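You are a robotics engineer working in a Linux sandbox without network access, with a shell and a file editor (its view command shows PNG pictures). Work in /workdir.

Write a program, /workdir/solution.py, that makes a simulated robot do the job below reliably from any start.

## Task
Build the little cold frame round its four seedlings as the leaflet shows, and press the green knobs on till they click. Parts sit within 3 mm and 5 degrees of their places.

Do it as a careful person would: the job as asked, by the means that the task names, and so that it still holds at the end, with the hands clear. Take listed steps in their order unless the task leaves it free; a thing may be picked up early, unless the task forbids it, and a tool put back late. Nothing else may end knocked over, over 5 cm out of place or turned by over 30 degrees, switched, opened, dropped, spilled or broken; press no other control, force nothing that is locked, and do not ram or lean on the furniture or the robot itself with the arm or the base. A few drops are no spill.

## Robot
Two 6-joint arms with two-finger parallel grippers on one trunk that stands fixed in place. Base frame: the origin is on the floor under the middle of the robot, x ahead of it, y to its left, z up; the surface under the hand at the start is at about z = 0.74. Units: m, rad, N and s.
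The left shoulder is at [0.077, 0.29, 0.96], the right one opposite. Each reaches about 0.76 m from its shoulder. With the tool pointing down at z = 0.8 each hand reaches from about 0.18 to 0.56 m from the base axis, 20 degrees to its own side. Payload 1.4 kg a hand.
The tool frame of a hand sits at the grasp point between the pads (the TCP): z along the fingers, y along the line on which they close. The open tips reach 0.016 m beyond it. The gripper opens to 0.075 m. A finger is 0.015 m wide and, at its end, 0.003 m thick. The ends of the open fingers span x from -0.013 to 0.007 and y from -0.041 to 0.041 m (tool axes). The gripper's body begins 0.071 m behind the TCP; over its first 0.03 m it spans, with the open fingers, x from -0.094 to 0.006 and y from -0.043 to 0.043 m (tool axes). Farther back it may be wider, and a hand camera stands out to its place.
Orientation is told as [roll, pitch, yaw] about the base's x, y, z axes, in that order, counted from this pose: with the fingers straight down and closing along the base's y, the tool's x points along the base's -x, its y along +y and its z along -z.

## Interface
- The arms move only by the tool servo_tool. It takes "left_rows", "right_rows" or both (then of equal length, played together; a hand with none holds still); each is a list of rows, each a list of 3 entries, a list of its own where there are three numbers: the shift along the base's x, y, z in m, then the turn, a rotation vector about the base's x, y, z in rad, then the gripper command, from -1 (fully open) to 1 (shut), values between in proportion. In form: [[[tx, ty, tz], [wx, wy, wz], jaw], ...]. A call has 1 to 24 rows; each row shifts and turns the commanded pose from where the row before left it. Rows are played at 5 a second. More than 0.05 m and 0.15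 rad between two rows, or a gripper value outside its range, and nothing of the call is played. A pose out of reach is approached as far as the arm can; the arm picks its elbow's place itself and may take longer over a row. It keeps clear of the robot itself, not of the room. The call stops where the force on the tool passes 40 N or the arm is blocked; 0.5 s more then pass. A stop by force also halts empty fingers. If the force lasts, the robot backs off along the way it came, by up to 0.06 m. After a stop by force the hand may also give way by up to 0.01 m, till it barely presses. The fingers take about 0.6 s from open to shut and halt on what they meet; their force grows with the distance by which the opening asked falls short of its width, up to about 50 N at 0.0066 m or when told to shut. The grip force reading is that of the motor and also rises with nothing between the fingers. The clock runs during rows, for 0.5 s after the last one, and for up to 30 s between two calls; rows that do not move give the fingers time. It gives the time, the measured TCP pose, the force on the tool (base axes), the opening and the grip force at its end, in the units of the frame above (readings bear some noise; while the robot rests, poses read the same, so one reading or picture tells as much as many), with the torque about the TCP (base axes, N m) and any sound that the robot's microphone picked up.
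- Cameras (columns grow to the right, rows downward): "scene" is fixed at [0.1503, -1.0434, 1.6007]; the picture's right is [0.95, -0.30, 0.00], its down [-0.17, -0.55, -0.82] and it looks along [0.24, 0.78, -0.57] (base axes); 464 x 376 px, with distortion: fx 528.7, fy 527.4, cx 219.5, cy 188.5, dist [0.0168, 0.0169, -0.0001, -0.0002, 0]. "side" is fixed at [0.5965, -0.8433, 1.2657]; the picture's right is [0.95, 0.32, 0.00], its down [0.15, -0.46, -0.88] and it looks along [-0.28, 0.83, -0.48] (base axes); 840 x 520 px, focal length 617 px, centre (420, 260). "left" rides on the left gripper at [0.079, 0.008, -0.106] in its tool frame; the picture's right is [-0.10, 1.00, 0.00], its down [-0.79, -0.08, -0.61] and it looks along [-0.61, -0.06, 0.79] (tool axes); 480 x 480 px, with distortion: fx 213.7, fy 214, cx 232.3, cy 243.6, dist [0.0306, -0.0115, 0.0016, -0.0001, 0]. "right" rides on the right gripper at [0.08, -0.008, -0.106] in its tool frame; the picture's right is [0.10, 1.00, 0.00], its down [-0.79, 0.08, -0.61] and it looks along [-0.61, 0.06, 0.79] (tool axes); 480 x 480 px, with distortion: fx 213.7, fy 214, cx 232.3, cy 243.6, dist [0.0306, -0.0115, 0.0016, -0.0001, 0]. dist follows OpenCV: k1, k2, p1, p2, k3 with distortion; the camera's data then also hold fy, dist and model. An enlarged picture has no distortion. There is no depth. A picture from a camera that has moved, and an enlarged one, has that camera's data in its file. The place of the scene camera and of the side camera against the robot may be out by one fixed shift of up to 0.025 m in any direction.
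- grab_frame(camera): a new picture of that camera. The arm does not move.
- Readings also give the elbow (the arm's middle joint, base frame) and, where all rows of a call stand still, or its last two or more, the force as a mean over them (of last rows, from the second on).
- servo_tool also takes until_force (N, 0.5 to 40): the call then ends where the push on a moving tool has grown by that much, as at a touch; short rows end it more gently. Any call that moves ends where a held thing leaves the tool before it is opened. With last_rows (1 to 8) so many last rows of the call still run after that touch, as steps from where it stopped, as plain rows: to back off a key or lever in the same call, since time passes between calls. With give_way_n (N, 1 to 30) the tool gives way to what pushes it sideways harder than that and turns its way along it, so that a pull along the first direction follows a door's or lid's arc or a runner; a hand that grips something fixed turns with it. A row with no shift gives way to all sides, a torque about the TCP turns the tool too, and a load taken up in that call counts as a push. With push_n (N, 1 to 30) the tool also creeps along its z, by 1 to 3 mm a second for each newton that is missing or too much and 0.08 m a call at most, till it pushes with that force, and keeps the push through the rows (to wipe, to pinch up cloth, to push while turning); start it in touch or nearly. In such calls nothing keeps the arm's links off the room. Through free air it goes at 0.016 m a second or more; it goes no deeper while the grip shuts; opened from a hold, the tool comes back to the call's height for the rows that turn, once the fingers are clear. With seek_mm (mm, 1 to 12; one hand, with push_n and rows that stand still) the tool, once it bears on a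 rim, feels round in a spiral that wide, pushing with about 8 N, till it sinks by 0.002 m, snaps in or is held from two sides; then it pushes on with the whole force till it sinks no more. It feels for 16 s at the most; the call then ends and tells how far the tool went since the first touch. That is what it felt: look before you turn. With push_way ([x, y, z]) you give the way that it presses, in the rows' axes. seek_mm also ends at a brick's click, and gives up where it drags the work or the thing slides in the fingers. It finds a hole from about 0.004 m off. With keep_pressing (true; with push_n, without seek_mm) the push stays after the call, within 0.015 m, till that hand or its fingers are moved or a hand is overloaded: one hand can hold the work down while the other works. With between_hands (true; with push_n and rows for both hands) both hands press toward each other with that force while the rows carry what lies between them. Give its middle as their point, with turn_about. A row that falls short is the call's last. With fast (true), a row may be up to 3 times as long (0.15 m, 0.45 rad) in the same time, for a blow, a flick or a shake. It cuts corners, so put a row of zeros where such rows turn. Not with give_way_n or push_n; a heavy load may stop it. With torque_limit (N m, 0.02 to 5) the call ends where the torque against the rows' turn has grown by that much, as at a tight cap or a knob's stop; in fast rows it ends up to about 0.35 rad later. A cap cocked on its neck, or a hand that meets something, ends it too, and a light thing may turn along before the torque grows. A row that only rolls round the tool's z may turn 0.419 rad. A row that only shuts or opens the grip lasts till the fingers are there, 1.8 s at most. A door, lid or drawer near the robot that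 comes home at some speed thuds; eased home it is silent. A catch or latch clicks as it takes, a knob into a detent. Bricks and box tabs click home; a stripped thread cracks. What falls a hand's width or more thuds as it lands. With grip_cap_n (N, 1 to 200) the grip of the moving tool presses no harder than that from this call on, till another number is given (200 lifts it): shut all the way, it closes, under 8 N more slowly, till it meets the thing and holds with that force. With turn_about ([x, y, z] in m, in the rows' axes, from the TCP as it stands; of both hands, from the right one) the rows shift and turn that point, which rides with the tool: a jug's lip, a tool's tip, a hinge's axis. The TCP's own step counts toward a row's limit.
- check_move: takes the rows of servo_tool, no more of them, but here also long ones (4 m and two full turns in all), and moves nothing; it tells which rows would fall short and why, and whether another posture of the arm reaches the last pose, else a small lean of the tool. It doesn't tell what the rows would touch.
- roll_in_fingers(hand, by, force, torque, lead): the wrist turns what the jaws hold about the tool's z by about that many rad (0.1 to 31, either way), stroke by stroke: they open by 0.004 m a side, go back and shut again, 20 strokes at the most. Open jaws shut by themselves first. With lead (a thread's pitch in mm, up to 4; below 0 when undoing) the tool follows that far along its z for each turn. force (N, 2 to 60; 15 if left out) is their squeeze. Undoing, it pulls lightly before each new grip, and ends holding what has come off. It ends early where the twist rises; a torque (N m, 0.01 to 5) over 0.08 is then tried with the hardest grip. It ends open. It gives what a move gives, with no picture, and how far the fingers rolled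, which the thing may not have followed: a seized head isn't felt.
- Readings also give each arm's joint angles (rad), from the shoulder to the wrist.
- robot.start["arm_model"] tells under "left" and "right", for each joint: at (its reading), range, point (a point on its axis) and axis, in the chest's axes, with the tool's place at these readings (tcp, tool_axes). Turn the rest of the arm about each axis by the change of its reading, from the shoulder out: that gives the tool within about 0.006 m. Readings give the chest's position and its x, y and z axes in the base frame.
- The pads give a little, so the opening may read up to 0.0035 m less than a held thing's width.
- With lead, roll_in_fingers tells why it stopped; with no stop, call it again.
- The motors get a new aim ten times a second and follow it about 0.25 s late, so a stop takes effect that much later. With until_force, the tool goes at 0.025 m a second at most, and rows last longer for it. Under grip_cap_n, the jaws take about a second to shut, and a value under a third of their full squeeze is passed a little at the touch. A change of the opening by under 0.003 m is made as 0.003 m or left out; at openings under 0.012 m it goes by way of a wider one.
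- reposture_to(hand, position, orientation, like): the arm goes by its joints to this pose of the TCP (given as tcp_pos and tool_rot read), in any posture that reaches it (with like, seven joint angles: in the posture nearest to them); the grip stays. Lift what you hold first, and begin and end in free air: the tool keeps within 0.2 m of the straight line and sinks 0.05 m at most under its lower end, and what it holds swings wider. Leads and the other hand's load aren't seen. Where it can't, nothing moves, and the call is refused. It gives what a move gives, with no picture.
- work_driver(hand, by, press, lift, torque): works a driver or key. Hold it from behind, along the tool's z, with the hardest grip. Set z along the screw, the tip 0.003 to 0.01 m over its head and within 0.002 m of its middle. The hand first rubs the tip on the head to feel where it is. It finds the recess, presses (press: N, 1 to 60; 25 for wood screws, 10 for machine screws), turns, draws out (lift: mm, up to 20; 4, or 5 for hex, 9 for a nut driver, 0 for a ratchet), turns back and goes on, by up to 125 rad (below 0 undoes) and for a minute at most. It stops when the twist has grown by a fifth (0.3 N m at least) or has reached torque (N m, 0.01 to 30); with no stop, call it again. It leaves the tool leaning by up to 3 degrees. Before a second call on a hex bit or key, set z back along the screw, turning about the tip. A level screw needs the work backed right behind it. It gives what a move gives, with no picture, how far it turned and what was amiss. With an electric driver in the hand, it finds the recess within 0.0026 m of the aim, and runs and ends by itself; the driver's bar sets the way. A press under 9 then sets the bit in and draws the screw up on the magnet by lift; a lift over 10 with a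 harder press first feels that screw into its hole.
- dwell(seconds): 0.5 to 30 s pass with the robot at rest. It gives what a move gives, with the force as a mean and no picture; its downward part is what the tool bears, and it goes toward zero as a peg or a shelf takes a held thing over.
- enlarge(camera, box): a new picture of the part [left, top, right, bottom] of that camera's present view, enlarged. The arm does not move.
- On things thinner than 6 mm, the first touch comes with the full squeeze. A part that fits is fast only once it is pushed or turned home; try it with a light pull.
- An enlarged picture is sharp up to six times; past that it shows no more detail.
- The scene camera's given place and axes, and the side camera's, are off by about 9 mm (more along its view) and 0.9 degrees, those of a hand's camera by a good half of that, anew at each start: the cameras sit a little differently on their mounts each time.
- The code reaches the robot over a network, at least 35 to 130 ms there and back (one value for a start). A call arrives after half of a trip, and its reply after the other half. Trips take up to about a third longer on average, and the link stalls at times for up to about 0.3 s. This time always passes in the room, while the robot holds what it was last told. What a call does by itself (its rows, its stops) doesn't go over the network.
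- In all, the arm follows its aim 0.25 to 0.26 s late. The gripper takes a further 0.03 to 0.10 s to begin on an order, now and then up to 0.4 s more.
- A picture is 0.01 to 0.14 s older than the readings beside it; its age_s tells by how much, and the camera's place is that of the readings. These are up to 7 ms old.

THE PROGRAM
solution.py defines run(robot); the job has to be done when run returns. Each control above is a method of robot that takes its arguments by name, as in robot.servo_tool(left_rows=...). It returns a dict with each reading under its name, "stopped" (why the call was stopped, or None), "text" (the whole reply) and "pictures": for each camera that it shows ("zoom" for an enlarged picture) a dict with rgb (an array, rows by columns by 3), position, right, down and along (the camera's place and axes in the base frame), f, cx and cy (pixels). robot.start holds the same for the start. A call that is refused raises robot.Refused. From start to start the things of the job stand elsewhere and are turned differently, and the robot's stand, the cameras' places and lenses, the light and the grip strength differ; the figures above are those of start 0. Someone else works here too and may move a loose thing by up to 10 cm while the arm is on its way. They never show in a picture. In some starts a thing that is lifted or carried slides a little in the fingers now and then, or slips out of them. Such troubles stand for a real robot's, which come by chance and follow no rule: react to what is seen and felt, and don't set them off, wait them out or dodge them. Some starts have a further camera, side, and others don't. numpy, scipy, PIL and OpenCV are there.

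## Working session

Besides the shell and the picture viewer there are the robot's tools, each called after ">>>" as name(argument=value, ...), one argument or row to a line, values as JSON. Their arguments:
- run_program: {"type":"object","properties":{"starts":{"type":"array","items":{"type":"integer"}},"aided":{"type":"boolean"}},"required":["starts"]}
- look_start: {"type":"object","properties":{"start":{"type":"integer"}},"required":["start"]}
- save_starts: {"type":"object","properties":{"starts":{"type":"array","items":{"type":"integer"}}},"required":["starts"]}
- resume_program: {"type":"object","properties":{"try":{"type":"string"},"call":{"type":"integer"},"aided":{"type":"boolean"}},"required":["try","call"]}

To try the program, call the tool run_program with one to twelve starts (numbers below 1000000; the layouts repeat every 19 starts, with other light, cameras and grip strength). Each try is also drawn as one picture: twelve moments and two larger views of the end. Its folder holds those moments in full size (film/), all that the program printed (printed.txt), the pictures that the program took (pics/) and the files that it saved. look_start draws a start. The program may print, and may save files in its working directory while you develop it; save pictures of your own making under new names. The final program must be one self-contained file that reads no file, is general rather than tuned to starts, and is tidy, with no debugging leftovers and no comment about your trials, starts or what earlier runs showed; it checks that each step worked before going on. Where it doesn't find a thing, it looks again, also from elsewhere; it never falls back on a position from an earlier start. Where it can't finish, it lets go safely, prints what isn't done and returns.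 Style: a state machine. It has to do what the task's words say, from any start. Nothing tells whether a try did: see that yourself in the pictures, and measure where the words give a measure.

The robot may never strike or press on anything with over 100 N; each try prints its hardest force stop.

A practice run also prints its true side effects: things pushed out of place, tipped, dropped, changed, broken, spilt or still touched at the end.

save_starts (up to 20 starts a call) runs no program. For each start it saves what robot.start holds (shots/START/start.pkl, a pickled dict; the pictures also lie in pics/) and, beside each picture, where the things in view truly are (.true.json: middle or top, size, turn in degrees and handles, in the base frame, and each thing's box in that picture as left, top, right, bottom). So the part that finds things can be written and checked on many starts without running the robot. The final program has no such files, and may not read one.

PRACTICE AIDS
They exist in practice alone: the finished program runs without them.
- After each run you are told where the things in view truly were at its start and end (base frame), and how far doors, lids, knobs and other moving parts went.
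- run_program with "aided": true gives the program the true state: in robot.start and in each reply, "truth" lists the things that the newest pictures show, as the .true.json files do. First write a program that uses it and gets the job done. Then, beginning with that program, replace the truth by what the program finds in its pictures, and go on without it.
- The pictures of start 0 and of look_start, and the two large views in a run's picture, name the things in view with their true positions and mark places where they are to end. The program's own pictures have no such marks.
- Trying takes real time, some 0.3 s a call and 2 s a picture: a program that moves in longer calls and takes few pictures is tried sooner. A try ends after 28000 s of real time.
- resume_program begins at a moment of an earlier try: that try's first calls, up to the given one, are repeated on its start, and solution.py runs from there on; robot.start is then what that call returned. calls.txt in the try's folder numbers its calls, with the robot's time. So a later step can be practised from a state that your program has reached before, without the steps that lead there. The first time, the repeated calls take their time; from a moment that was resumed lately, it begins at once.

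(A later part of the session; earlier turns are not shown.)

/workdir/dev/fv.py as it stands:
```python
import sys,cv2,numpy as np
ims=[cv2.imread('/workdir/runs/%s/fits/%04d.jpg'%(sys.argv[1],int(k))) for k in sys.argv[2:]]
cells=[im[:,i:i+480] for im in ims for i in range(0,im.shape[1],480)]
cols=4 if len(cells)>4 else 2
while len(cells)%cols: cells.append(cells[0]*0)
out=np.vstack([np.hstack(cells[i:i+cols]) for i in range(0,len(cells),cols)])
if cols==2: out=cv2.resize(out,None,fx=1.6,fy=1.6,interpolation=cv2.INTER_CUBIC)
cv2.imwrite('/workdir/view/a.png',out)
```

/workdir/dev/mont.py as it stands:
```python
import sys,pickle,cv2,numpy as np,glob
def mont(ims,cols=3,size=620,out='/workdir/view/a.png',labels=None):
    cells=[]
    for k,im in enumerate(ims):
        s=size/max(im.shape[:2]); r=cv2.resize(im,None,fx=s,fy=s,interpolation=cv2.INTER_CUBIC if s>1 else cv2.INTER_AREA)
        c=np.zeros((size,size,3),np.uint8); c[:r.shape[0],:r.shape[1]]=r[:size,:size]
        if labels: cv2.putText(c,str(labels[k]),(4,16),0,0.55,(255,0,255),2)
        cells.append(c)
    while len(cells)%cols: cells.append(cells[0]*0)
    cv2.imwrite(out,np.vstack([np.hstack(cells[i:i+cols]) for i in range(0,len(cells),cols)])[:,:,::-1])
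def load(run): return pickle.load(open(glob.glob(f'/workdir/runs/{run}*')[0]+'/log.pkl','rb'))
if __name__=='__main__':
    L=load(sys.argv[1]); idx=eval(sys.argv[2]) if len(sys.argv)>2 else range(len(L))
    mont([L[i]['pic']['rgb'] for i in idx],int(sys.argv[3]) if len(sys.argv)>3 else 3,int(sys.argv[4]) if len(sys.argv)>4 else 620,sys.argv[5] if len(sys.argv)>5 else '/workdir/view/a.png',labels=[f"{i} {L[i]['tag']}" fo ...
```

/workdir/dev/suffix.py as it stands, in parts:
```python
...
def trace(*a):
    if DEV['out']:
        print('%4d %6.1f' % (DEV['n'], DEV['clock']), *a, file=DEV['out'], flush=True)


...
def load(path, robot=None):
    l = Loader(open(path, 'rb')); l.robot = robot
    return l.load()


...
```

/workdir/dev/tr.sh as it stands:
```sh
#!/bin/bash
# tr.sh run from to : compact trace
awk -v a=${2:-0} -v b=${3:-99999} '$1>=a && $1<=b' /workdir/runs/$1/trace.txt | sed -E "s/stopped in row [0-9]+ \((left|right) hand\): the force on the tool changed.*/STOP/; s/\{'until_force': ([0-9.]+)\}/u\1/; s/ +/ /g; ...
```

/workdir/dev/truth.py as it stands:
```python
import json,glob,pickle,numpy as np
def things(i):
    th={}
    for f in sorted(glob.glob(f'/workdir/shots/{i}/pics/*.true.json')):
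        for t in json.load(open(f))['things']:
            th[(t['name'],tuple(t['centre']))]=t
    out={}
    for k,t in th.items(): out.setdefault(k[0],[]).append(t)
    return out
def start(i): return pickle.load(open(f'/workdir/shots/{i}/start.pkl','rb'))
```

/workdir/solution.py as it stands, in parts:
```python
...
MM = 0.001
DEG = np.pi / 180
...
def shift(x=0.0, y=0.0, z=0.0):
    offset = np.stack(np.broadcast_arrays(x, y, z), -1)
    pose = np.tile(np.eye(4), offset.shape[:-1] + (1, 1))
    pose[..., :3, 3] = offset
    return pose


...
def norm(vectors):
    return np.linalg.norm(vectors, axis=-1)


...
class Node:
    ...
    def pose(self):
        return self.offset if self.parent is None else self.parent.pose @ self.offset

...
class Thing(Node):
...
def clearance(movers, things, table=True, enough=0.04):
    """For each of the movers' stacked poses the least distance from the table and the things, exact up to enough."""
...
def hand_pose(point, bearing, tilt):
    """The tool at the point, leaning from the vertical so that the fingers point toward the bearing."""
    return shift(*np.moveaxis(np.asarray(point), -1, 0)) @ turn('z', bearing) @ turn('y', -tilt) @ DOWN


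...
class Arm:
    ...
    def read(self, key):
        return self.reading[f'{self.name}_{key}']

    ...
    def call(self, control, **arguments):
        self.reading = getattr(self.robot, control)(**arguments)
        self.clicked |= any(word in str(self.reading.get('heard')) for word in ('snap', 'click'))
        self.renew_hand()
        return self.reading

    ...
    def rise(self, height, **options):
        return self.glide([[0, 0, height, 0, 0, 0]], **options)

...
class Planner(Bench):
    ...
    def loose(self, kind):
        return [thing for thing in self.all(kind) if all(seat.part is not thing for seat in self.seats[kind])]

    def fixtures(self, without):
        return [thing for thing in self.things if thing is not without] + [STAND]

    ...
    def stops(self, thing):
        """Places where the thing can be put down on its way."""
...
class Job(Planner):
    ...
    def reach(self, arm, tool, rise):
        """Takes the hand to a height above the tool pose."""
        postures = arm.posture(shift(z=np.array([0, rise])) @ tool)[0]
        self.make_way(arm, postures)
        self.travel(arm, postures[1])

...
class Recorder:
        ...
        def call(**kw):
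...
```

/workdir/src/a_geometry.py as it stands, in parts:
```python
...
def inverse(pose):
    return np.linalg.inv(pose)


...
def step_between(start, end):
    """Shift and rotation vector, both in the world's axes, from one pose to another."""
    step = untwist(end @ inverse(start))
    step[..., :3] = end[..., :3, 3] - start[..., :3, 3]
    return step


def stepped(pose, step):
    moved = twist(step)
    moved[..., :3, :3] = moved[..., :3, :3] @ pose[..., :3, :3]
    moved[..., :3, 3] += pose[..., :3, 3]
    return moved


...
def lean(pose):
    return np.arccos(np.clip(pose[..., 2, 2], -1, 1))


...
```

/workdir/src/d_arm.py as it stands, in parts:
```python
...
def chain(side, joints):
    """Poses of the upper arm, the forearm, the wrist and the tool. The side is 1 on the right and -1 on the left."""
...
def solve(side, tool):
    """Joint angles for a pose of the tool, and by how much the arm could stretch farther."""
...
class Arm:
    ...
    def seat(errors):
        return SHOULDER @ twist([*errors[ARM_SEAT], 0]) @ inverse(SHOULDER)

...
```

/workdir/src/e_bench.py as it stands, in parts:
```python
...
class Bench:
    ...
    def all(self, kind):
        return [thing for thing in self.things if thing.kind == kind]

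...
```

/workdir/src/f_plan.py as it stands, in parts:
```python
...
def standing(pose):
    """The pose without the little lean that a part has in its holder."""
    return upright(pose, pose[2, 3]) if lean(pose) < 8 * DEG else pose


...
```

```bash
cd /workdir; for s in 1 6 10 12; do echo == $s; awk '/STATE grasp.*knob/{print $1,$5,$6,$7,$8,$9,$10,$11,$12,$13} /STATE press/{p=1;print $1,"press"} /STATE release/{p=0} p&&/rows/{$2="";print}' runs/017_start$s/trace.txt | sed -E "s/'push_way': \[0, 0, -1\]//; s/ +/ /g" | cut -c1-130; done
```

```text
== 1
610 left knob [275.91 145.85 740. ] tilt 20 
638 press
639 l 10 rows {'push_n': 12, } z 889.4 F [-0.3, -0.2, 11.6] w 19.8 g 58.4
640 l 10 rows {'push_n': 20, } z 886.7 F [-2.8, 0.6, 17.1] w 19.8 g 58.6 [('heard', 'snap')]
641 l 6 rows {'push_n': 1, } z 889.5 F [-1.4, 1.0, 1.8] w 19.8 g 57.9
645 left knob [327.33 73.57 740. ] tilt 20 
671 press
672 l 10 rows {'push_n': 12, } z 887.0 F [-0.5, 0.5, 12.7] w 20.0 g 57.8 [('heard', 'snap')]
673 l 6 rows {'push_n': 1, } z 888.2 F [-0.5, -0.5, 1.2] w 20.0 g 58.0
== 6
515 left knob [313.36 141.39 740. ] tilt 40 
565 press
566 l 10 rows {'push_n': 12, } z 896.9 F [-4.4, 3.4, 11.2] w 19.8 g 59.7
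567 l 10 rows {'push_n': 20, } z 893.8 F [-6.3, 5.4, 16.1] w 19.8 g 59.3
568 l 10 rows {'push_n': 26, } z 890.0 F [-5.7, 5.6, 20.4] w 19.8 g 58.9
569 l 10 rows {'push_n': 30, } z 878.8 F [-2.4, 4.9, 22.3] w 19.8 g 58.6
570 l 10 rows {'push_n': 30, } z 876.7 F [-9.2, 9.5, 30.7] w 19.8 g 59.1
571 l 6 rows {'push_n': 1, } z 889.9 F [-0.2, 2.0, 15.1] w 19.8 g 59.4
== 10
634 right knob [314.05 109.84 740. ] tilt 50 
731 press
732 r 10 rows {'push_n': 12, } z 902.5 F [-5.3, -5.0, 11.5] w 19.8 g 51.0
733 r 10 rows {'push_n': 20, } z 899.4 F [-4.3, -4.3, 14.2] w 19.7 g 51.0
734 r 10 rows {'push_n': 26, } z 895.4 F [-4.7, -6.9, 19.7] w 19.8 g 50.7
735 r 10 rows {'push_n': 30, } z 883.7 F [-6.9, -9.7, 26.6] w 19.8 g 51.4
736 r 10 rows {'push_n': 30, } z 882.9 F [-7.8, -10.1, 28.1] w 19.8 g 51.0
737 r 6 rows {'push_n': 1, } z 893.2 F [0.8, -2.0, 14.7] w 19.9 g 51.2 [('heard', 'snap')]
== 12
655 right knob [ 239.34 -214.82 740. ] tilt 0
679 press
680 r 10 rows {'push_n': 12, } z 893.3 F [1.6, -1.3, 12.4] w 20.0 g 58.2 [('heard', 'snap')]
681 r 6 rows {'push_n': 1, } z 894.4 F [-0.5, -0.6, 1.6] w 20.0 g 58.4
685 left knob [292.85 -85.34 740. ] tilt 0 
723 press
724 l 10 rows {'push_n': 12, } z 890.9 F [0.2, 2.1, 12.1] w 20.0 g 57.9 [('heard', 'snap')]
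725 l 6 rows {'push_n': 1, } z 892.0 F [-2.4, 1.0, 0.5] w 20.0 g 58.0
729 right knob [354.96 -86.57 740. ] tilt 40 
946 press
947 r 10 rows {'push_n': 12, } z 905.3 F [-5.3, -2.1, 8.9] w 19.8 g 58.2
948 r 10 rows {'push_n': 20, } z 900.1 F [-8.2, -6.1, 19.1] w 19.8 g 57.9
949 r 10 rows {'push_n': 26, } z 901.4 F [-6.6, -5.6, 23.3] w 19.8 g 57.8
950 r 10 rows {'push_n': 30, } z 899.3 F [-8.9, -6.6, 27.8] w 19.8 g 58.1
951 r 10 rows {'push_n': 30, } z 893.8 F [-8.5, -5.1, 28.8] w 19.8 g 57.8 [('heard', 'pop')]
952 r 6 rows {'push_n': 1, } z 901.0 F [1.8, 1.7, 10.8] w 19.8 g 57.7
```

```bash
cd /workdir; W=120 bash dev/tr.sh 017_start10 634 740 | grep -v " fit " | head -90; W=150 bash dev/tr.sh 017_start10 645 665 | grep " fit "
```

```text
634 off [-0.53 0.5 0.18] [-0.04 0.06 0.1 ] miss 1.0
634 STATE choose
634 STATE grasp right knob [314.05 109.84 740. ] tilt 50
638 r 4 rows u12 z 775.4 F [-0.1, 0.3, 1.1] w 38.2 g 0.0 
639 r 1 rows u12 z 775.2 F [0.2, -0.6, 1.1] w 38.2 g 0.0 
640 r 1 rows u12 z 775.0 F [0.4, -1.5, 1.7] w 38.2 g 0.0 
642 r 1 rows {'grip_cap_n': 200} z 774.7 F [-1.1, -1.0, 1.7] w 19.8 g 50.8 
643 STATE carry
646 STATE insert
648 off [ 5.18 -1.26 39.92] [ 1.31 -1.51 -0.66] miss 5.3
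649 r 2 rows u10 z 915.8 F [-1.0, -2.0, 0.1] w 19.8 g 51.6 
650 r 1 rows u10 z 917.0 F [-1.8, -1.6, 0.3] w 19.8 g 50.9 
652 off [-0.16 -1. 13.72] [-0.19 -0.05 0.07] miss 1.0
653 r 1 rows u8 z 911.1 F [-1.0, -0.6, 4.4] w 19.8 g 51.0 
654 r 1 rows u8 z 909.8 F [-2.4, -3.3, 10.0] w 19.8 g 51.1 
656 off [10.55 8.02 8.22] [ 3.33 -4.4 -0.59] miss 13.3
659 off [7.21 6.63 9.35] [-0.39 -0.23 0.37] miss 9.8
660 r 1 rows u10 z 908.9 F [2.7, 3.4, -1.3] w 19.8 g 50.7 
661 r 1 rows u10 z 909.2 F [1.1, 0.9, -1.7] w 19.8 g 50.9 
662 r 1 rows u10 z 910.1 F [1.1, 1.0, -1.0] w 19.8 g 51.2 
663 r 1 rows u10 z 910.6 F [0.5, 0.3, -0.3] w 19.8 g 51.5 
665 off [-0.62 -0.38 6.32] [-3.89 3.94 0.67] miss 0.7
666 r 2 rows u10 z 918.4 F [1.8, 1.5, 0.1] w 19.8 g 51.1 
667 r 1 rows u10 z 918.1 F [-1.1, 0.4, -0.3] w 19.8 g 51.1 
668 r 1 rows u10 z 920.2 F [-0.2, -0.9, -0.2] w 19.8 g 51.0 
669 r 1 rows u10 z 920.2 F [0.1, 0.2, -0.2] w 19.8 g 50.7 
671 off [-3.56 -2.5 16.73] [-2.22 2.28 -0.26] miss 4.3
672 r 1 rows u10 z 919.1 F [0.7, 0.9, 0.5] w 19.8 g 51.1 
673 r 1 rows u10 z 919.2 F [-0.3, -0.1, -0.3] w 19.8 g 51.0 
675 off [-0.56 0.74 15.68] [0.07 0.32 0.11] miss 0.9
676 r 1 rows u8 z 912.8 F [-1.8, -2.1, 4.7] w 19.8 g 51.1 
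677 r 1 rows u8 z 911.3 F [-2.7, -3.4, 8.9] w 19.8 g 50.8 
679 off [4.18 5.8 7.8 ] [ 2.21 -6.78 0.16] miss 7.1
682 off [5.71 6.35 7.53] [-0.12 -3.17 0.43] miss 8.5
683 r 1 rows u10 z 908.3 F [1.8, 1.1, -1.3] w 19.8 g 51.2 
684 r 1 rows u10 z 908.3 F [1.5, 1.5, -0.4] w 19.8 g 50.8 
685 r 1 rows u10 z 911.8 F [0.9, 1.2, -0.5] w 19.8 g 51.2 
686 r 1 rows u10 z 914.7 F [-1.3, 0.6, 0.1] w 19.8 g 50.9 
688 off [ 1.41 0.63 10.57] [ 1.64 1.05 -0.14] miss 1.5
689 r 1 rows u10 z 919.9 F [-1.8, 0.3, -0.2] w 19.8 g 50.2 
690 r 1 rows u10 z 919.4 F [-0.4, 0.4, -0.3] w 19.8 g 51.3 
692 off [ 1.9 -1.79 14.88] [ 0.6 -0.08 -0.58] miss 2.6
693 r 1 rows u10 z 919.8 F [-0.1, 0.5, -0.3] w 19.8 g 50.7 
694 r 1 rows u10 z 919.5 F [-0.3, 1.0, -0.3] w 19.8 g 51.2 
696 off [ 0.87 -0.74 15.07] [ 0.21 -0.37 -0.13] miss 1.1
697 r 1 rows u8 z 906.1 F [-0.8, -0.3, 1.0] w 19.8 g 51.1 
698 r 1 rows u8 z 905.5 F [0.5, -0.3, 2.0] w 19.8 g 51.1 
700 off [3.2 3.02 1.44] [ 0.36 -2.14 0.61] miss 4.4
701 r 1 rows {'push_n': 6, 'push_way': [0, 0, -1], 'seek_mm': 3} z 903.8 F [1.7, 0.7, 5.4] w 19.8 g 50.9 ['the right too
703 off [5.07 4.54 1.35] [ 1.88 -3.75 0.52] miss 6.8
706 off [0.03 0.25 1.6 ] [1.68 0.24 1.18] miss 0.3
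707 r 1 rows u10 z 908.2 F [1.3, 0.4, -1.6] w 19.8 g 51.1 
708 r 1 rows u10 z 908.7 F [1.6, 2.0, -1.8] w 19.8 g 50.8 
709 r 1 rows u10 z 912.8 F [2.0, 2.3, -0.8] w 19.8 g 51.0 
710 r 1 rows u10 z 914.6 F [0.4, 0.3, -0.2] w 19.8 g 50.9 
712 off [1.64 0.12 9.94] [ 0.13 -2.47 -0.58] miss 1.6
713 r 1 rows u10 z 918.9 F [-0.1, 0.0, -1.3] w 19.8 g 50.9 
714 r 1 rows u10 z 920.1 F [-0.5, 0.9, -2.2] w 19.8 g 50.6 
716 off [-1.27 -1. 15.04] [ 0.19 -0.85 -0.13] miss 1.6
717 r 1 rows u10 z 922.9 F [-0.8, -2.3, -0.5] w 19.8 g 50.8 
718 r 1 rows u10 z 920.7 F [-0.8, -0.7, 0.2] w 19.8 g 50.8 
719 r 1 rows u10 z 919.5 F [0.4, 0.4, 0.6] w 19.8 g 50.8 
721 off [ 1.17 1.3 16.07] [-0.03 -0.22 0.08] miss 1.7
722 r 1 rows u10 z 916.8 F [0.1, 1.3, 1.8] w 19.8 g 51.1 
724 off [-1.7 -0.7 13.1] [-0.16 0.18 -0.02] miss 1.8
725 r 1 rows u10 z 918.6 F [-1.2, -0.8, 0.4] w 19.8 g 50.9 
726 r 1 rows u10 z 918.6 F [0.3, 0.7, -0.1] w 19.8 g 51.0 
728 off [ 1.04 0.29 14.69] [ 0.07 0.14 -0.18] miss 1.1
729 r 1 rows u8 z 905.1 F [-1.0, 0.1, 1.5] w 19.8 g 50.7 
731 off [2.98 2.38 1.9 ] [0.19 0.01 0.13] miss 3.8
731 STATE press
732 r 10 rows {'push_n': 12, 'push_way': [0, 0, -1]} z 902.5 F [-5.3, -5.0, 11.5] w 19.8 g 51.0 
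733 r 10 rows {'push_n': 20, 'push_way': [0, 0, -1]} z 899.4 F [-4.3, -4.3, 14.2] w 19.7 g 51.0 
734 r 10 rows {'push_n': 26, 'push_way': [0, 0, -1]} z 895.4 F [-4.7, -6.9, 19.7] w 19.8 g 50.7 
735 r 10 rows {'push_n': 30, 'push_way': [0, 0, -1]} z 883.7 F [-6.9, -9.7, 26.6] w 19.8 g 51.4 
736 r 10 rows {'push_n': 30, 'push_way': [0, 0, -1]} z 882.9 F [-7.8, -10.1, 28.1] w 19.8 g 51.0 
737 r 6 rows {'push_n': 1, 'push_way': [0, 0, -1]} z 893.2 F [0.8, -2.0, 14.7] w 19.9 g 51.2 [('heard', 'snap')]
737 STATE release
738 r 1 rows {} z 889.6 F [-0.4, -1.7, 13.9] w 27.8 g 0.0 
739 STATE verify
648 fit 170 measure knob [0.6 0.19 0.87 0. 0. 0.24 0.7 ] base 1.8/0.1 hand 0.1/0.1 hand 1.7/0.3 knob 1.9/1.6
652 fit 171 measure knob [0.64 0.21 0.81 0. 0. 0.2 0.72] base 0.6/0.0 hand 0.7/0.1 hand 1.6/0.3 knob 0.1/0.3
656 fit 172 measure knob [0.44 0. 0.7 0. 0. 0. 0.33] base 2.2/1.0 hand 2.6/0.4 hand 2.4/0.4 knob 2.5/0.5
659 fit 173 measure knob [0.52 0. 0.5 0. 0. 0. 0.63] base 2.8/1.3 hand 1.2/1.2 hand 1.8/0.9 knob 2.3/5.3
665 fit 174 measure knob [0.67 0. 0.7 0. 0. 0. 0.48] base 6.7/0.6 hand 5.1/1.5 hand 1.1/0.6 knob 3.3/3.8
```

```bash
cd /workdir/dev; cat build.py; cat > exp_stiff.py <<'E'

def experiment(self):
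    log = []
    arm = self.arms[1]
    knob = self.loose('knob')[0]
    spots = np.array([s.pose[:3, 3] for s in self.stops(knob)])
    for target, tilt in (((0.3, -0.3), 0), ((0.42, -0.3), 50), ((0.5, -0.2), 25)):
        room = clearance([Thing('frame', shift(*spots.T))], self.fixtures(None), table=False)
        p = spots[np.argmin(norm(spots[:, :2] - target) - 10 * room)]
        bearing = np.arctan2(p[1] + 0.3, p[0] - 0.06)
        tool = hand_pose(p + (0, 0, 0.035), bearing, tilt * DEG)
        arm.opening = 0.0
        self.reach(arm, tool, 0.05)
        arm.rise(-0.09, until_force=4)
        jaw = 1.0
        def go(step):
            r = arm.call('servo_tool', right_rows=[[list(np.array(step[:3]) * MM), list(np.array(step[3:]) * DEG), jaw], [[0, 0, 0], [0, 0, 0], jaw], [[0, 0, 0], [0, 0, 0], jaw]])
            log.append((tilt, step, {k: v for k, v in r.items() if k.startswith('right')}, r['stopped']))
            print(tilt, np.array(step), np.array(r['right_tcp_pos']) * 1000, r['right_wrist_force'], r['right_ft_torque'], r['right_tool_rot'], r['stopped'])
        u = np.array([np.cos(bearing), np.sin(bearing), 0, 0, 0, 0]); v = np.array([-u[1], u[0], 0, 0, 0, 0]); z = np.array([0, 0, 1., 0, 0, 0])
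        for step in [0 * z, -4 * z, -4 * z, -4 * z, -4 * u, -4 * u, -4 * z, -4 * u, 4 * v, 4 * v, -8 * v, -4 * v, -4 * v, 8 * v, 8 * z + 6 * u, 8 * z + 6 * u]:
            go([float(s) for s in step])
        arm.rise(0.06)
    pickle.dump(log, open('stiff.pkl', 'wb'))
    return None
Job.choose = experiment
E
python build.py suffix "RESUME='/workdir/runs/017_start10/snaps/634.pkl'"; python - <<'E'
s=open('/workdir/solution.py').read()
s+=open('/workdir/dev/exp_stiff.py').read()+"\nJob.grasp=experiment\n"
open('/workdir/solution.py','w').write(s)
E
```

```text
import glob,re,sys
src=''.join(re.sub(r'^from [a-z]_\w+ import \*\n','\n',open(f).read()) for f in sorted(glob.glob('/workdir/src/[a-z]_*.py')))
for extra in sys.argv[1:]: src+=(extra+'\n') if '=' in extra else open(f'/workdir/dev/{extra}.py').read()
open('/workdir/solution.py','w').write(src); compile(src,'solution.py','exec'); print(src.count('\n'),'lines')
1830 lines
```

>>> resume_program(
  try="017_start10",
  call=634,
)

```text
start 10: the program ran to its end; ended at 795 s after 57 calls; force stops 2, the hardest at 48 N; side effects: none; picture: runs/018_start10/film.png
truly, at the start (base frame, m): frame base middle [0.456, 0.16, 0.751], turned 82.0 degrees; potted seedling middle [0.404, -0.264, 0.776], turned -26.0 degrees; potted seedling middle [0.564, -0.281, 0.776], turned 167.0 degrees; potted seedling middle [0.31, -0.348, 0.776], turned 0.0 degrees; potted seedling middle [0.305, -0.219, 0.776], turned -28.0 degrees; corner post middle [0.559, -0.009, 0.814], turned -178.0 degrees; corner post middle [0.561, -0.065, 0.814], turned 92.0 degrees; corner post middle [0.563, -0.121, 0.814], turned -178.0 degrees; corner post middle [0.564, -0.177, 0.814], turned 92.0 degrees;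 short pane middle [0.502, 0.417, 0.791], turned -82.0 degrees; short pane middle [0.541, 0.423, 0.791], turned -82.0 degrees; long pane middle [0.581, 0.429, 0.791], turned -82.0 degrees; long pane middle [0.621, 0.435, 0.791], turned -82.0 degrees; top frame middle [0.357, 0.461, 0.748], turned 76.0 degrees; frame lid middle [0.347, -0.035, 0.755], turned -92.0 degrees; frame lid middle [0.391, -0.128, 0.755], turned -84.0 degrees
truly, at the end (base frame, m): frame base middle [0.451, 0.154, 0.751], turned 88.0 degrees; potted seedling middle [0.48, 0.111, 0.788], turned 78.0 degrees; potted seedling middle [0.42, 0.114, 0.788], turned -165.0 degrees; potted seedling middle [0.422, 0.197, 0.788], turned -2.0 degrees; potted seedling middle [0.483, 0.194, 0.788], turned -61.0 degrees; corner post middle [0.512, 0.057, 0.814], turned 88.0 degrees; corner post middle [0.519, 0.247, 0.814], turned 177.0 degrees; corner post middle [0.389, 0.252, 0.814], turned -92.0 degrees; corner post middle [0.383, 0.062, 0.814], turned -2.0 degrees; short pane middle [0.447, 0.06, 0.807], turned 178.0 degrees; short pane middle [0.453, 0.249, 0.807], turned 178.0 degrees; long pane middle [0.386, 0.157, 0.807], turned 88.0 degrees; long pane middle [0.515, 0.151, 0.807], turned 88.0 degrees; top frame middle [0.45, 0.155, 0.862], turned 88.0 degrees; frame lid middle [0.347, -0.035, 0.755], turned -92.0 degrees; frame lid middle [0.391, -0.128, 0.755], turned -84.0 degrees
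28, -0.218] None
50 [0.66 7.97 0.   0.   0.   0.  ] [ 441.8 -334.2  763.7] [-5.1, -1.4, 9.2] [-0.03, 0.04, 0.02] [0.139, -0.934, -0.199] None
50 [ 5.98 -0.5   8.    0.    0.    0.  ] [ 440.7 -333.6  764.8] [-2.0, -0.9, 2.8] [-0.01, 0.01, -0.04] [0.131, -0.899, -0.194] None
50 [ 5.98 -0.5   8.    0.    0.    0.  ] [ 444.1 -334.   770. ] [0.0, -0.2, -0.9] [0.01, -0.02, -0.04] [0.127, -0.883, -0.191] None
25 [0. 0. 0. 0. 0. 0.] [ 520.9 -326.5  763.1] [0.5, 0.1, 2.8] [0.0, 0.03, -0.02] [-0.052, -0.487, 0.0] None
25 [-0. -0. -4. -0. -0. -0.] [ 520.3 -326.6  761.9] [-2.3, -0.3, 7.0] [0.04, 0.06, 0.01] [-0.052, -0.487, 0.0] None
25 [-0. -0. -4. -0. -0. -0.] [ 520.1 -326.7  760.8] [-5.6, -0.2, 15.6] [0.01, 0.11, -0.02] [-0.052, -0.485, 0.0] None
25 [-0. -0. -4. -0. -0. -0.] [ 519.9 -326.7  759.6] [-7.5, 0.4, 23.0] [0.02, 0.16, 0.06] [-0.052, -0.485, 0.0] None
25 [-3.99  0.27 -0.   -0.   -0.   -0.  ] [ 519.5 -326.6  759.9] [-6.5, 0.7, 20.8] [0.02, 0.1, 0.02] [-0.053, -0.497, 0.0] None
25 [-3.99  0.27 -0.   -0.   -0.   -0.  ] [ 518.9 -326.6  760.2] [-5.3, 0.3, 21.2] [0.03, 0.14, -0.03] [-0.054, -0.515, 0.0] None
25 [-0. -0. -4. -0. -0. -0.] [ 518.6 -326.9  759.2] [-8.1, 0.2, 27.1] [0.04, 0.12, 0.02] [-0.054, -0.513, -0.002] None
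25 [-3.99  0.27 -0.   -0.   -0.   -0.  ] [ 518.4 -326.5  759.7] [-6.6, -0.3, 24.3] [0.04, 0.16, 0.0] [-0.054, -0.527, 0.0] None
25 [0.27 3.99 0.   0.   0.   0.  ] [ 518.6 -325.1  759.5] [-9.3, -0.9, 26.9] [0.06, 0.12, 0.01] [-0.068, -0.525, 0.007] None
25 [0.27 3.99 0.   0.   0.   0.  ] [ 518.4 -324.3  759.8] [-8.0, -1.9, 25.5] [0.08, 0.16, -0.01] [-0.086, -0.527, 0.014] None
25 [-0.53 -7.98 -0.   -0.   -0.   -0.  ] [ 518.  -328.1  759.5] [-6.8, 0.4, 25.6] [0.04, 0.14, 0.02] [-0.068, -0.529, 0.002] None
25 [-0.27 -3.99 -0.   -0.   -0.   -0.  ] [ 517.9 -329.3  759.6] [-6.5, 0.7, 26.3] [0.04, 0.18, 0.01] [-0.052, -0.529, -0.005] None
25 [-0.27 -3.99 -0.   -0.   -0.   -0.  ] [ 518.  -330.2  759.4] [-7.9, 1.5, 24.6] [0.04, 0.17, -0.04] [-0.034, -0.531, -0.014] None
25 [0.53 7.98 0.   0.   0.   0.  ] [ 518.2 -326.3  759.4] [-7.8, 0.3, 24.7] [0.02, 0.12, 0.0] [-0.049, -0.529, -0.002] None
25 [ 5.99 -0.4   8.    0.    0.    0.  ] [ 519.5 -326.9  761.4] [-3.6, 0.7, 11.5] [0.02, 0.1, 0.01] [-0.051, -0.513, -0.002] None
25 [ 5.99 -0.4   8.    0.    0.    0.  ] [ 521.4 -326.4  763.7] [-1.9, -0.5, 0.4] [0.01, 0.0, -0.01] [-0.052, -0.498, 0.0] None
done {'pot': 4, 'post': 4, 'short pane': 2, 'long pane': 2, 'frame': 1, 'knob': 0, 'lid': 0} real 54 cpu 1
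```

```bash
cd /workdir; ls runs | tail -3; cat runs/018_start10/printed.txt | cut -c1-140 | head -34
```

```text
017_start8
017_start9
018_start10
0 [0. 0. 0. 0. 0. 0.] [ 309.  -298.8  755.3] [1.7, 0.8, 0.4] [-0.02, 0.0, -0.01] [-0.021, -0.047, 0.07] None
0 [-0. -0. -4. -0. -0. -0.] [ 308.5 -298.9  754.4] [0.2, -0.8, 14.6] [0.0, -0.02, 0.0] [-0.021, -0.047, 0.07] None
0 [-0. -0. -4. -0. -0. -0.] [ 307.4 -299.4  753.4] [0.5, 0.3, 25.5] [0.04, -0.11, -0.03] [-0.021, -0.04, 0.068] None
0 [-0. -0. -4. -0. -0. -0.] [ 303.9 -299.5  750.5] [2.5, -0.7, 31.5] [0.06, -0.15, 0.02] [-0.023, -0.024, 0.068] None
0 [-4. -0. -0. -0. -0. -0.] [ 303.  -299.3  750.2] [3.8, -0.3, 33.4] [0.03, 0.17, 0.01] [-0.023, -0.035, 0.068] None
0 [-4. -0. -0. -0. -0. -0.] [ 302.5 -299.2  750.3] [4.9, -0.7, 34.7] [0.03, 0.21, -0.04] [-0.023, -0.049, 0.07] None
0 [-0. -0. -4. -0. -0. -0.] [ 307.1 -298.   754.2] [2.8, 0.4, 21.5] [0.0, 0.1, -0.02] [-0.02, -0.061, 0.07] stopped in row 2 (right hand): t
0 [-4. -0. -0. -0. -0. -0.] [ 304.9 -298.   753.7] [3.6, 0.1, 19.8] [0.03, 0.11, -0.02] [-0.019, -0.065, 0.07] None
0 [-0.  4.  0.  0.  0.  0.] [ 305.5 -296.3  754.1] [3.0, -0.9, 21.1] [0.01, 0.13, 0.04] [-0.03, -0.066, 0.073] None
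0 [-0.  4.  0.  0.  0.  0.] [ 305.5 -295.4  754.4] [3.3, -2.7, 19.6] [0.05, 0.14, 0.0] [-0.046, -0.066, 0.077] None
0 [ 0. -8. -0. -0. -0. -0.] [ 305.  -298.5  753.9] [3.4, 0.3, 18.6] [-0.02, 0.12, -0.02] [-0.025, -0.068, 0.068] None
0 [ 0. -4. -0. -0. -0. -0.] [ 305.2 -299.9  754.1] [4.0, 1.6, 18.8] [-0.02, 0.1, -0.05] [-0.009, -0.068, 0.063] None
0 [ 0. -4. -0. -0. -0. -0.] [ 306.  -300.6  754. ] [1.9, 1.4, 20.2] [-0.02, 0.09, -0.03] [0.005, -0.072, 0.058] None
0 [-0.  8.  0.  0.  0.  0.] [ 304.8 -297.7  753.8] [3.1, -0.9, 21.6] [0.03, 0.08, 0.02] [-0.014, -0.068, 0.066] None
0 [6. 0. 8. 0. 0. 0.] [ 304.9 -298.2  758.5] [-0.9, 0.2, 0.4] [0.02, -0.05, 0.0] [-0.016, -0.051, 0.066] None
0 [6. 0. 8. 0. 0. 0.] [ 310.5 -298.5  765.1] [0.2, 0.0, -0.5] [0.01, -0.01, 0.02] [-0.016, -0.047, 0.067] None
50 [0. 0. 0. 0. 0. 0.] [ 444.2 -333.8  764.5] [0.1, -0.3, 1.1] [-0.01, 0.0, -0.04] [0.122, -0.876, -0.192] None
50 [-0. -0. -4. -0. -0. -0.] [ 444.  -334.1  763.4] [-10.9, 0.1, 17.2] [-0.02, 0.14, -0.01] [0.124, -0.88, -0.194] None
50 [-0. -0. -4. -0. -0. -0.] [ 444.8 -333.8  764.2] [-4.7, -0.3, 6.6] [-0.01, 0.1, 0.05] [0.135, -0.887, -0.199] stopped in row 3 (right han
50 [-0. -0. -4. -0. -0. -0.] [ 445.3 -334.   762.8] [-16.1, -0.7, 23.0] [0.02, 0.16, -0.06] [0.136, -0.892, -0.199] None
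50 [-3.99  0.33 -0.   -0.   -0.   -0.  ] [ 444.8 -333.7  763.4] [-5.6, -0.9, 10.2] [-0.02, 0.09, 0.0] [0.136, -0.906, -0.199] None
50 [-3.99  0.33 -0.   -0.   -0.   -0.  ] [ 442.8 -333.7  764.3] [0.7, -0.1, 2.2] [0.02, -0.03, 0.02] [0.136, -0.915, -0.201] None
50 [-0. -0. -4. -0. -0. -0.] [ 442.7 -333.9  762.9] [-10.7, -0.3, 18.3] [0.0, 0.07, 0.02] [0.138, -0.92, -0.203] None
50 [-3.99  0.33 -0.   -0.   -0.   -0.  ] [ 441.9 -333.6  763.8] [0.7, -0.3, 4.6] [-0.03, 0.0, 0.0] [0.138, -0.93, -0.202] None
50 [0.33 3.99 0.   0.   0.   0.  ] [ 442.5 -332.4  763.9] [-2.6, -1.7, 9.6] [0.0, 0.03, 0.0] [0.124, -0.932, -0.196] None
50 [0.33 3.99 0.   0.   0.   0.  ] [ 442.5 -331.2  763.9] [-7.2, -2.4, 11.9] [-0.02, 0.07, 0.02] [0.1, -0.935, -0.185] None
50 [-0.66 -7.97 -0.   -0.   -0.   -0.  ] [ 442.1 -334.8  764. ] [0.2, 0.2, 3.1] [-0.06, -0.04, 0.01] [0.131, -0.932, -0.204] None
50 [-0.33 -3.99 -0.   -0.   -0.   -0.  ] [ 442.  -336.2  763.9] [-0.5, 1.2, 3.3] [0.01, -0.04, -0.01] [0.148, -0.93, -0.211] None
50 [-0.33 -3.99 -0.   -0.   -0.   -0.  ] [ 441.3 -337.9  763.5] [0.3, 2.7, 3.6] [0.04, -0.01, 0.01] [0.167, -0.928, -0.218] None
50 [0.66 7.97 0.   0.   0.   0.  ] [ 441.8 -334.2  763.7] [-5.1, -1.4, 9.2] [-0.03, 0.04, 0.02] [0.139, -0.934, -0.199] None
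50 [ 5.98 -0.5   8.    0.    0.    0.  ] [ 440.7 -333.6  764.8] [-2.0, -0.9, 2.8] [-0.01, 0.01, -0.04] [0.131, -0.899, -0.194] None
50 [ 5.98 -0.5   8.    0.    0.    0.  ] [ 444.1 -334.   770. ] [0.0, -0.2, -0.9] [0.01, -0.02, -0.04] [0.127, -0.883, -0.191] None
25 [0. 0. 0. 0. 0. 0.] [ 520.9 -326.5  763.1] [0.5, 0.1, 2.8] [0.0, 0.03, -0.02] [-0.052, -0.487, 0.0] None
25 [-0. -0. -4. -0. -0. -0.] [ 520.3 -326.6  761.9] [-2.3, -0.3, 7.0] [0.04, 0.06, 0.01] [-0.052, -0.487, 0.0] None
```

```bash
cd /workdir/dev; cat > p7.py <<'E'
from util import *
log=pickle.load(open('/workdir/runs/018_start10/stiff.pkl','rb'))
def jac(q):
    return np.array([step_between(chain(1,q)[3],chain(1,q+1e-5*e)[3])/1e-5 for e in np.eye(6)]).T
X=[];Y=[]
for tilt in (0,50,25):
    L=[l for l in log if l[0]==tilt]; cmd=None
    for _,step,r,stop in L:
        q=np.delete(r['right_joint angles'],2); pose=chain(1,q)[3]
        tau=jac(q).T@np.r_[r['right_wrist_force'],r['right_ft_torque']]
        if cmd is None or stop:
            cmd=pose; tau0=tau; print('reset'); continue
        cmd=stepped(cmd,np.array(step)*MM)
        dq=q-solve(1,cmd)[0]
        print(tilt,'dq',(dq*1000).round(),'tau',(tau-tau0).round(2))
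        X.append(tau-tau0);Y.append(dq)
X=np.array(X);Y=np.array(Y)
print((X*X).sum(0)/(X*Y).sum(0),(X*Y).sum(0)/(Y*Y).sum(0))
E
python p7.py
```

```text
reset
0 dq [ -2. -10.  -2.  14.   0.  -0.] tau [-0.39 -2.95 -1.    0.82  0.31 -0.09]
0 dq [ -3. -17.  -7.  33.   0.  -0.] tau [-0.14 -5.57 -2.44  1.05  0.15 -0.02]
0 dq [ -2. -19.  -8.  52.   2.  -0.] tau [-0.34 -7.29 -3.86  0.85  0.34 -0.12]
0 dq [ -0. -19. -10.  41.   2.  -0.] tau [-0.25 -7.64 -4.38  0.83  0.32 -0.11]
0 dq [ -1. -21.  -9.  30.   2.  -1.] tau [-0.4  -8.07 -5.03  0.55  0.4  -0.08]
reset
0 dq [ 2.  3. -5. -4. -0. -0.] tau [-0.08  0.26 -0.15 -0.26  0.02 -0.01]
0 dq [-1.  3. -5. -4. 10. -4.] tau [-0.27  0.12 -0.   -0.05  0.23 -0.13]
0 dq [-3.  2. -4. -5. 24. -9.] tau [-0.75  0.42  0.1  -0.13  0.53 -0.18]
0 dq [ 2.  1. -3. -7.  5.  4.] tau [-0.03  0.58  0.08 -0.25  0.04 -0.01]
0 dq [  2.   1.  -3.  -6. -11.   9.] tau [ 0.27  0.39 -0.24 -0.41 -0.23  0.09]
0 dq [  5.   4.  -5.  -6. -24.  17.] tau [ 0.24  0.49  0.53  0.13 -0.24  0.08]
0 dq [-2.  1. -3. -7. -7.  2.] tau [-0.28 -0.07 -0.17 -0.13  0.16 -0.09]
0 dq [-2. 10.  8. -9. -3.  2.] tau [-0.02  5.39  4.01  0.13 -0.1   0.  ]
0 dq [ -2.  15.   9. -12.  -3.   1.] tau [-0.05  5.42  3.68 -0.12 -0.06 -0.03]
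reset
50 dq [ -2. -12.   4.   2.   0.  -0.] tau [-0.19 -3.6   1.02 -0.37 -0.1  -0.  ]
reset
50 dq [ 0. -9.  3.  2.  0.  0.] tau [-0.65 -3.72  1.04 -0.49  0.09  0.09]
50 dq [  2.  -1.  -2. -15.   0.   0.] tau [-0.31 -1.16 -0.48 -0.48  0.12  0.01]
50 dq [  2.   3.  -5. -25.   3.   1.] tau [ 0.23  0.45 -1.34 -0.42 -0.05  0.06]
50 dq [  1.  -8.   2. -25.   1.   1.] tau [-0.23 -3.09 -0.13 -0.95 -0.04  0.05]
50 dq [  2.  -1.  -4. -37.   4.   1.] tau [ 0.13 -0.4  -1.86 -0.8   0.01  0.03]
50 dq [ -3.  -0.  -3. -40.   8.  -6.] tau [-0.51 -1.57 -1.65 -1.05  0.23 -0.01]
50 dq [ -1.  -1.  -2. -43.  25. -13.] tau [-0.9  -1.49 -0.23 -0.61  0.41 -0.09]
50 dq [  3.  -1.  -2. -42.  13.   3.] tau [ 0.32  0.21 -1.33 -0.5  -0.04  0.02]
50 dq [  4.   1.  -3. -41.   1.   9.] tau [ 0.65  0.31 -1.01 -0.37 -0.24  0.13]
50 dq [  4.   1.  -4. -40. -12.  13.] tau [ 1.28  0.13 -1.28 -0.48 -0.53  0.21]
50 dq [ -2.   1.  -2. -44.  -3.  -2.] tau [-0.46 -0.93 -0.49 -0.54  0.19 -0.04]
50 dq [  1.   6.   1. -17.   1.  -2.] tau [-0.22  0.78 -0.35 -0.    0.17  0.03]
50 dq [ 1.  8.  3. -6.  2. -3.] tau [ 0.11  1.72 -0.32  0.22  0.06  0.07]
reset
25 dq [ 0. -9. -2. 11.  0.  0.] tau [-0.23 -1.27  0.01  0.37  0.07 -0.04]
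25 dq [  0. -17.  -2.  19.   0.   0.] tau [-0.3  -4.36 -0.91  0.55  0.18 -0.04]
25 dq [  0. -23.  -2.  27.   2.   0.] tau [ 0.01 -7.16 -2.03  0.51  0.11 -0.11]
25 dq [ -0. -21.  -4.  13.   2.  -0.] tau [ 0.13 -6.45 -1.92  0.31  0.05 -0.05]
25 dq [ -0. -21.  -4.  -4.   2.  -0.] tau [-0.07 -6.83 -2.51 -0.05  0.13 -0.02]
25 dq [ -2. -27.  -3.   4.   2.  -0.] tau [-0.15 -8.85 -2.94  0.12  0.18 -0.08]
25 dq [ -1. -25.  -6. -10.   2.  -1.] tau [-0.35 -7.89 -2.8  -0.06  0.24 -0.08]
25 dq [ -3. -24.  -6.  -9.  11.  -7.] tau [-0.68 -8.51 -2.43  0.32  0.41 -0.12]
25 dq [ -4. -26.  -4. -13.  24. -16.] tau [-1.11 -8.15 -2.58  0.15  0.6  -0.15]
25 dq [  1. -25.  -4. -13.  16.  -1.] tau [-0.03 -8.43 -3.07 -0.14  0.18 -0.08]
25 dq [  2. -25.  -4. -12.   2.   7.] tau [ 0.1  -8.75 -3.33 -0.23  0.07 -0.04]
25 dq [  2. -25.  -3. -14. -12.  16.] tau [ 0.37 -7.72 -2.29  0.24 -0.1   0.06]
25 dq [ -4. -25.  -4. -13.  -5.  -1.] tau [-0.11 -7.86 -2.45  0.14  0.14 -0.05]
25 dq [ -2. -16.   3. -14.  -2.  -0.] tau [ 0.2  -2.94 -0.63  0.31 -0.04 -0.01]
25 dq [  0.  -6.   9. -12.   0.   0.] tau [-0.33  1.5   1.55  0.7   0.1  -0.03]
[278.93 338.22 514.92  27.15  36.79  21.45] [134.09 323.36 378.53  16.16  18.05   8.54]
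```

```bash
cd /workdir/dev; cat > p8.py <<'E'
from util import *
for run in sorted(glob.glob('/workdir/runs/01[57]_start*')):
    fs=sorted(glob.glob(run+'/snaps/*.pkl'),key=lambda p:int(os.path.basename(p)[:-4]))
    L=open(run+'/trace.txt').read().split('\n')
    ns=[int(l.split()[0]) for l in L if 'STATE slide' in l][:3]
    for n in ns:
        _,_,job=load(run+'/snaps/%d.pkl'%n); arm,h,g,seat=job.move; holder=h.parent or h
        nxt=[f for f in fs if int(os.path.basename(f)[:-4])>n][0]; _,m,j2=load(nxt); h2=j2.all(holder.kind)[0]
        want=seat.pose@inverse(standing(h.pose))@holder.pose
        a=step_between(holder.pose,want); b=step_between(holder.pose,h2.pose)
        G=[l.split() for l in open(run+'/glides.txt') if int(l.split()[0])==n+1][0]
        print(os.path.basename(run)[2:],n,holder.kind,h.kind[:5],'tilt %.0f'%(180-lean(g)/DEG),'ask',(a[:2]*1e3).round(),round(a[5]/DEG),'got',(b[:2]*1e3).round(),round(b[5]/DEG),'hand',G[3:5],G[9:11],[l.split('[')[1][:10] for l in L if 'fit' in l and n<int(l.split()[0])<=m][:1])
E
python p8.py; for s in 1 5 6 8 9 10 11 12 14 15; do echo -n "$s: "; grep "STATE grasp" ../runs/017_start$s/trace.txt | awk '{printf "%s%s ", substr($6,1,2), $NF}'; echo; done
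```

```text
5_start0 316 pane rack short tilt 20 ask [-29.   2.] -25 got [-24.  -4.] -23 hand ['-23.42', '26.58'] ['-18.64', '23.58'] ['0.69 0.83]']
5_start4 67 base base tilt 20 ask [-43.   1.] 0 got [-36.   1.] -1 hand ['-43.29', '1.3'] ['-33.7', '2.51'] ['0.97] base']
5_start4 312 pane rack short tilt 20 ask [3. 2.] 25 got [1. 3.] 23 hand ['9.82', '-23.34'] ['8.8', '-23.43'] ['0.57 0.72]']
7_start1 402 pane rack short tilt 20 ask [ 1. -1.] -17 got [ 0. -2.] -15 hand ['5.01', '15.98'] ['3.72', '16.3'] ['0.66 0.83]']
7_start10 69 base base tilt 10 ask [ -8. -11.] 9 got [-5. -7.] 7 hand ['-14.93', '-10.63'] ['-11.91', '-7.8'] ['0.94] hand']
7_start10 426 pane rack short tilt 20 ask [-14.   1.] -25 got [-14.  -3.] -23 hand ['-12.46', '27.23'] ['-11.83', '27.98'] ['0.61 0.85]']
7_start11 386 pane rack short tilt 20 ask [-0.  1.] -17 got [-0. -2.] -15 hand ['6.05', '17.68'] ['6.61', '16.69'] ['0.59 0.79]']
7_start12 73 base base tilt 20 ask [-14.  -0.] 9 got [-12.  -3.] 7 hand ['-13.58', '-7.83'] ['-10.69', '-8.82'] ['0.95] hand']
7_start12 384 pane rack short tilt 20 ask [-13.   2.] -25 got [-13.  -1.] -24 hand ['-6.62', '27.71'] ['-5.17', '27.53'] ['0.5 0.8] p']
7_start13 72 base base tilt 20 ask [-37. -20.] 0 got [-31. -16.] 0 hand ['-37.44', '-20.49'] ['-30.27', '-17.62'] ['0.95] hand']
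7_start13 418 pane rack short tilt 20 ask [-37. -19.] 25 got [-36. -18.] 23 hand ['-27.63', '-43.06'] ['-18.95', '-38.38'] ['0.41 0.42]']
7_start13 433 pane rack short tilt 20 ask [-13.  -6.] 2 got [-13.  -8.] 1 hand ['-11.95', '-7.95'] ['-3.51', '-4.46'] ['0.32 0.33]']
7_start14 391 pane rack short tilt 20 ask [-1.  1.] -17 got [-1. -2.] -15 hand ['0.98', '18.18'] ['-0.45', '18.49'] ['0.71 0.86]']
7_start15 381 pane rack short tilt 20 ask [-13.  -1.] -25 got [-12.  -6.] -24 hand ['-11.96', '24.44'] ['-11.54', '22.3'] ['0.48 0.76]']
7_start8 403 pane rack short tilt 20 ask [-0. -2.] -17 got [-1. -2.] -16 hand ['4.38', '15.86'] ['4.45', '16.67'] ['0.67 0.8 ]']
7_start9 470 pane rack short tilt 20 ask [-0.  0.] -17 got [-1. -2.] -15 hand ['2.13', '17.69'] ['1.32', '16.03'] ['0.61 0.85]']
1: po40 po30 po40 po50 po50 po40 po50 po30 po40 sh20 sh20 sh20 lo40 lo20 fr20 kn20 kn20 
5: po20 po20 po20 po20 po40 po20 po20 po20 sh50 sh20 lo40 lo20 fr10 kn20 
6: po0 po20 po20 po20 po40 po20 po20 po20 sh30 sh20 lo30 lo10 fr0 kn40 
8: po30 po40 po20 po30 po50 po20 po10 po40 po20 sh20 sh20 sh20 lo40 lo30 fr20 kn20 
9: po30 po30 po60 po40 po50 po20 po10 po50 po30 sh20 sh20 sh20 
10: ba10 po40 po30 po30 po30 po50 po40 po10 po40 po30 sh20 sh20 sh20 lo40 lo20 fr20 kn50 
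11: po30 po20 po20 po50 po40 po40 po30 po20 sh20 sh30 sh20 lo30 lo20 fr20 kn20 
12: ba20 po20 po30 po20 po40 po40 po20 po20 po30 sh20 sh40 sh20 lo30 lo20 fr20 kn0 kn0 kn40 
14: po40 po30 po50 po30 po50 po40 po30 po30 sh20 sh20 sh20 lo30 
15: po30 po30 po30 po64 po50 po50 po40 po20 sh20 sh20 sh20 lo20 lo30 fr20 kn20 kn20 kn0 
```

```bash
cd /workdir/dev; W=130 bash tr.sh 017_start13 412 440 | grep -v "rows"; k=$(awk '$1>418 && /fit/{print $4}' ../runs/017_start13/trace.txt | head -4 | tr '\n' ' '); python fv.py 017_start13 $k
```

```text
413 fit 114 sight short pane [0.77 0.87] pane 2.1/0.0 hand 1.1/0.1 short 0.1/0.2
417 fit 115 sight short pane [0.63 0.88] pane 0.2/0.0 hand 0.2/0.1 short 0.1/0.1
418 STATE slide
422 fit 116 sight short pane [0.41 0.42] pane 1.6/1.7 hand 0.7/0.3 short 1.6/1.8
422 STATE choose
422 STATE grasp left short pane [506.73 318.1 745.85] tilt 20
424 fit 117 sight short pane [0.66 0.43] pane 6.8/0.3 hand 4.1/0.3 short 3.8/2.7
429 fit 118 sight short pane [0.51 0.78] pane 4.2/0.0 hand 2.8/0.3 short 0.1/2.1
432 fit 119 sight short pane [0.53 0.8 ] pane 1.1/0.0 hand 1.1/0.1 short 0.1/0.1
433 STATE slide
437 fit 120 sight short pane [0.32 0.33] pane 1.4/1.5 hand 1.2/0.4 short 1.6/3.6
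437 STATE choose
437 STATE grasp left short pane [507.96 314.31 745.98] tilt 20
439 fit 121 sight short pane [0.52 0.36] pane 4.7/0.4 hand 3.0/0.4 short 1.5/2.4
```

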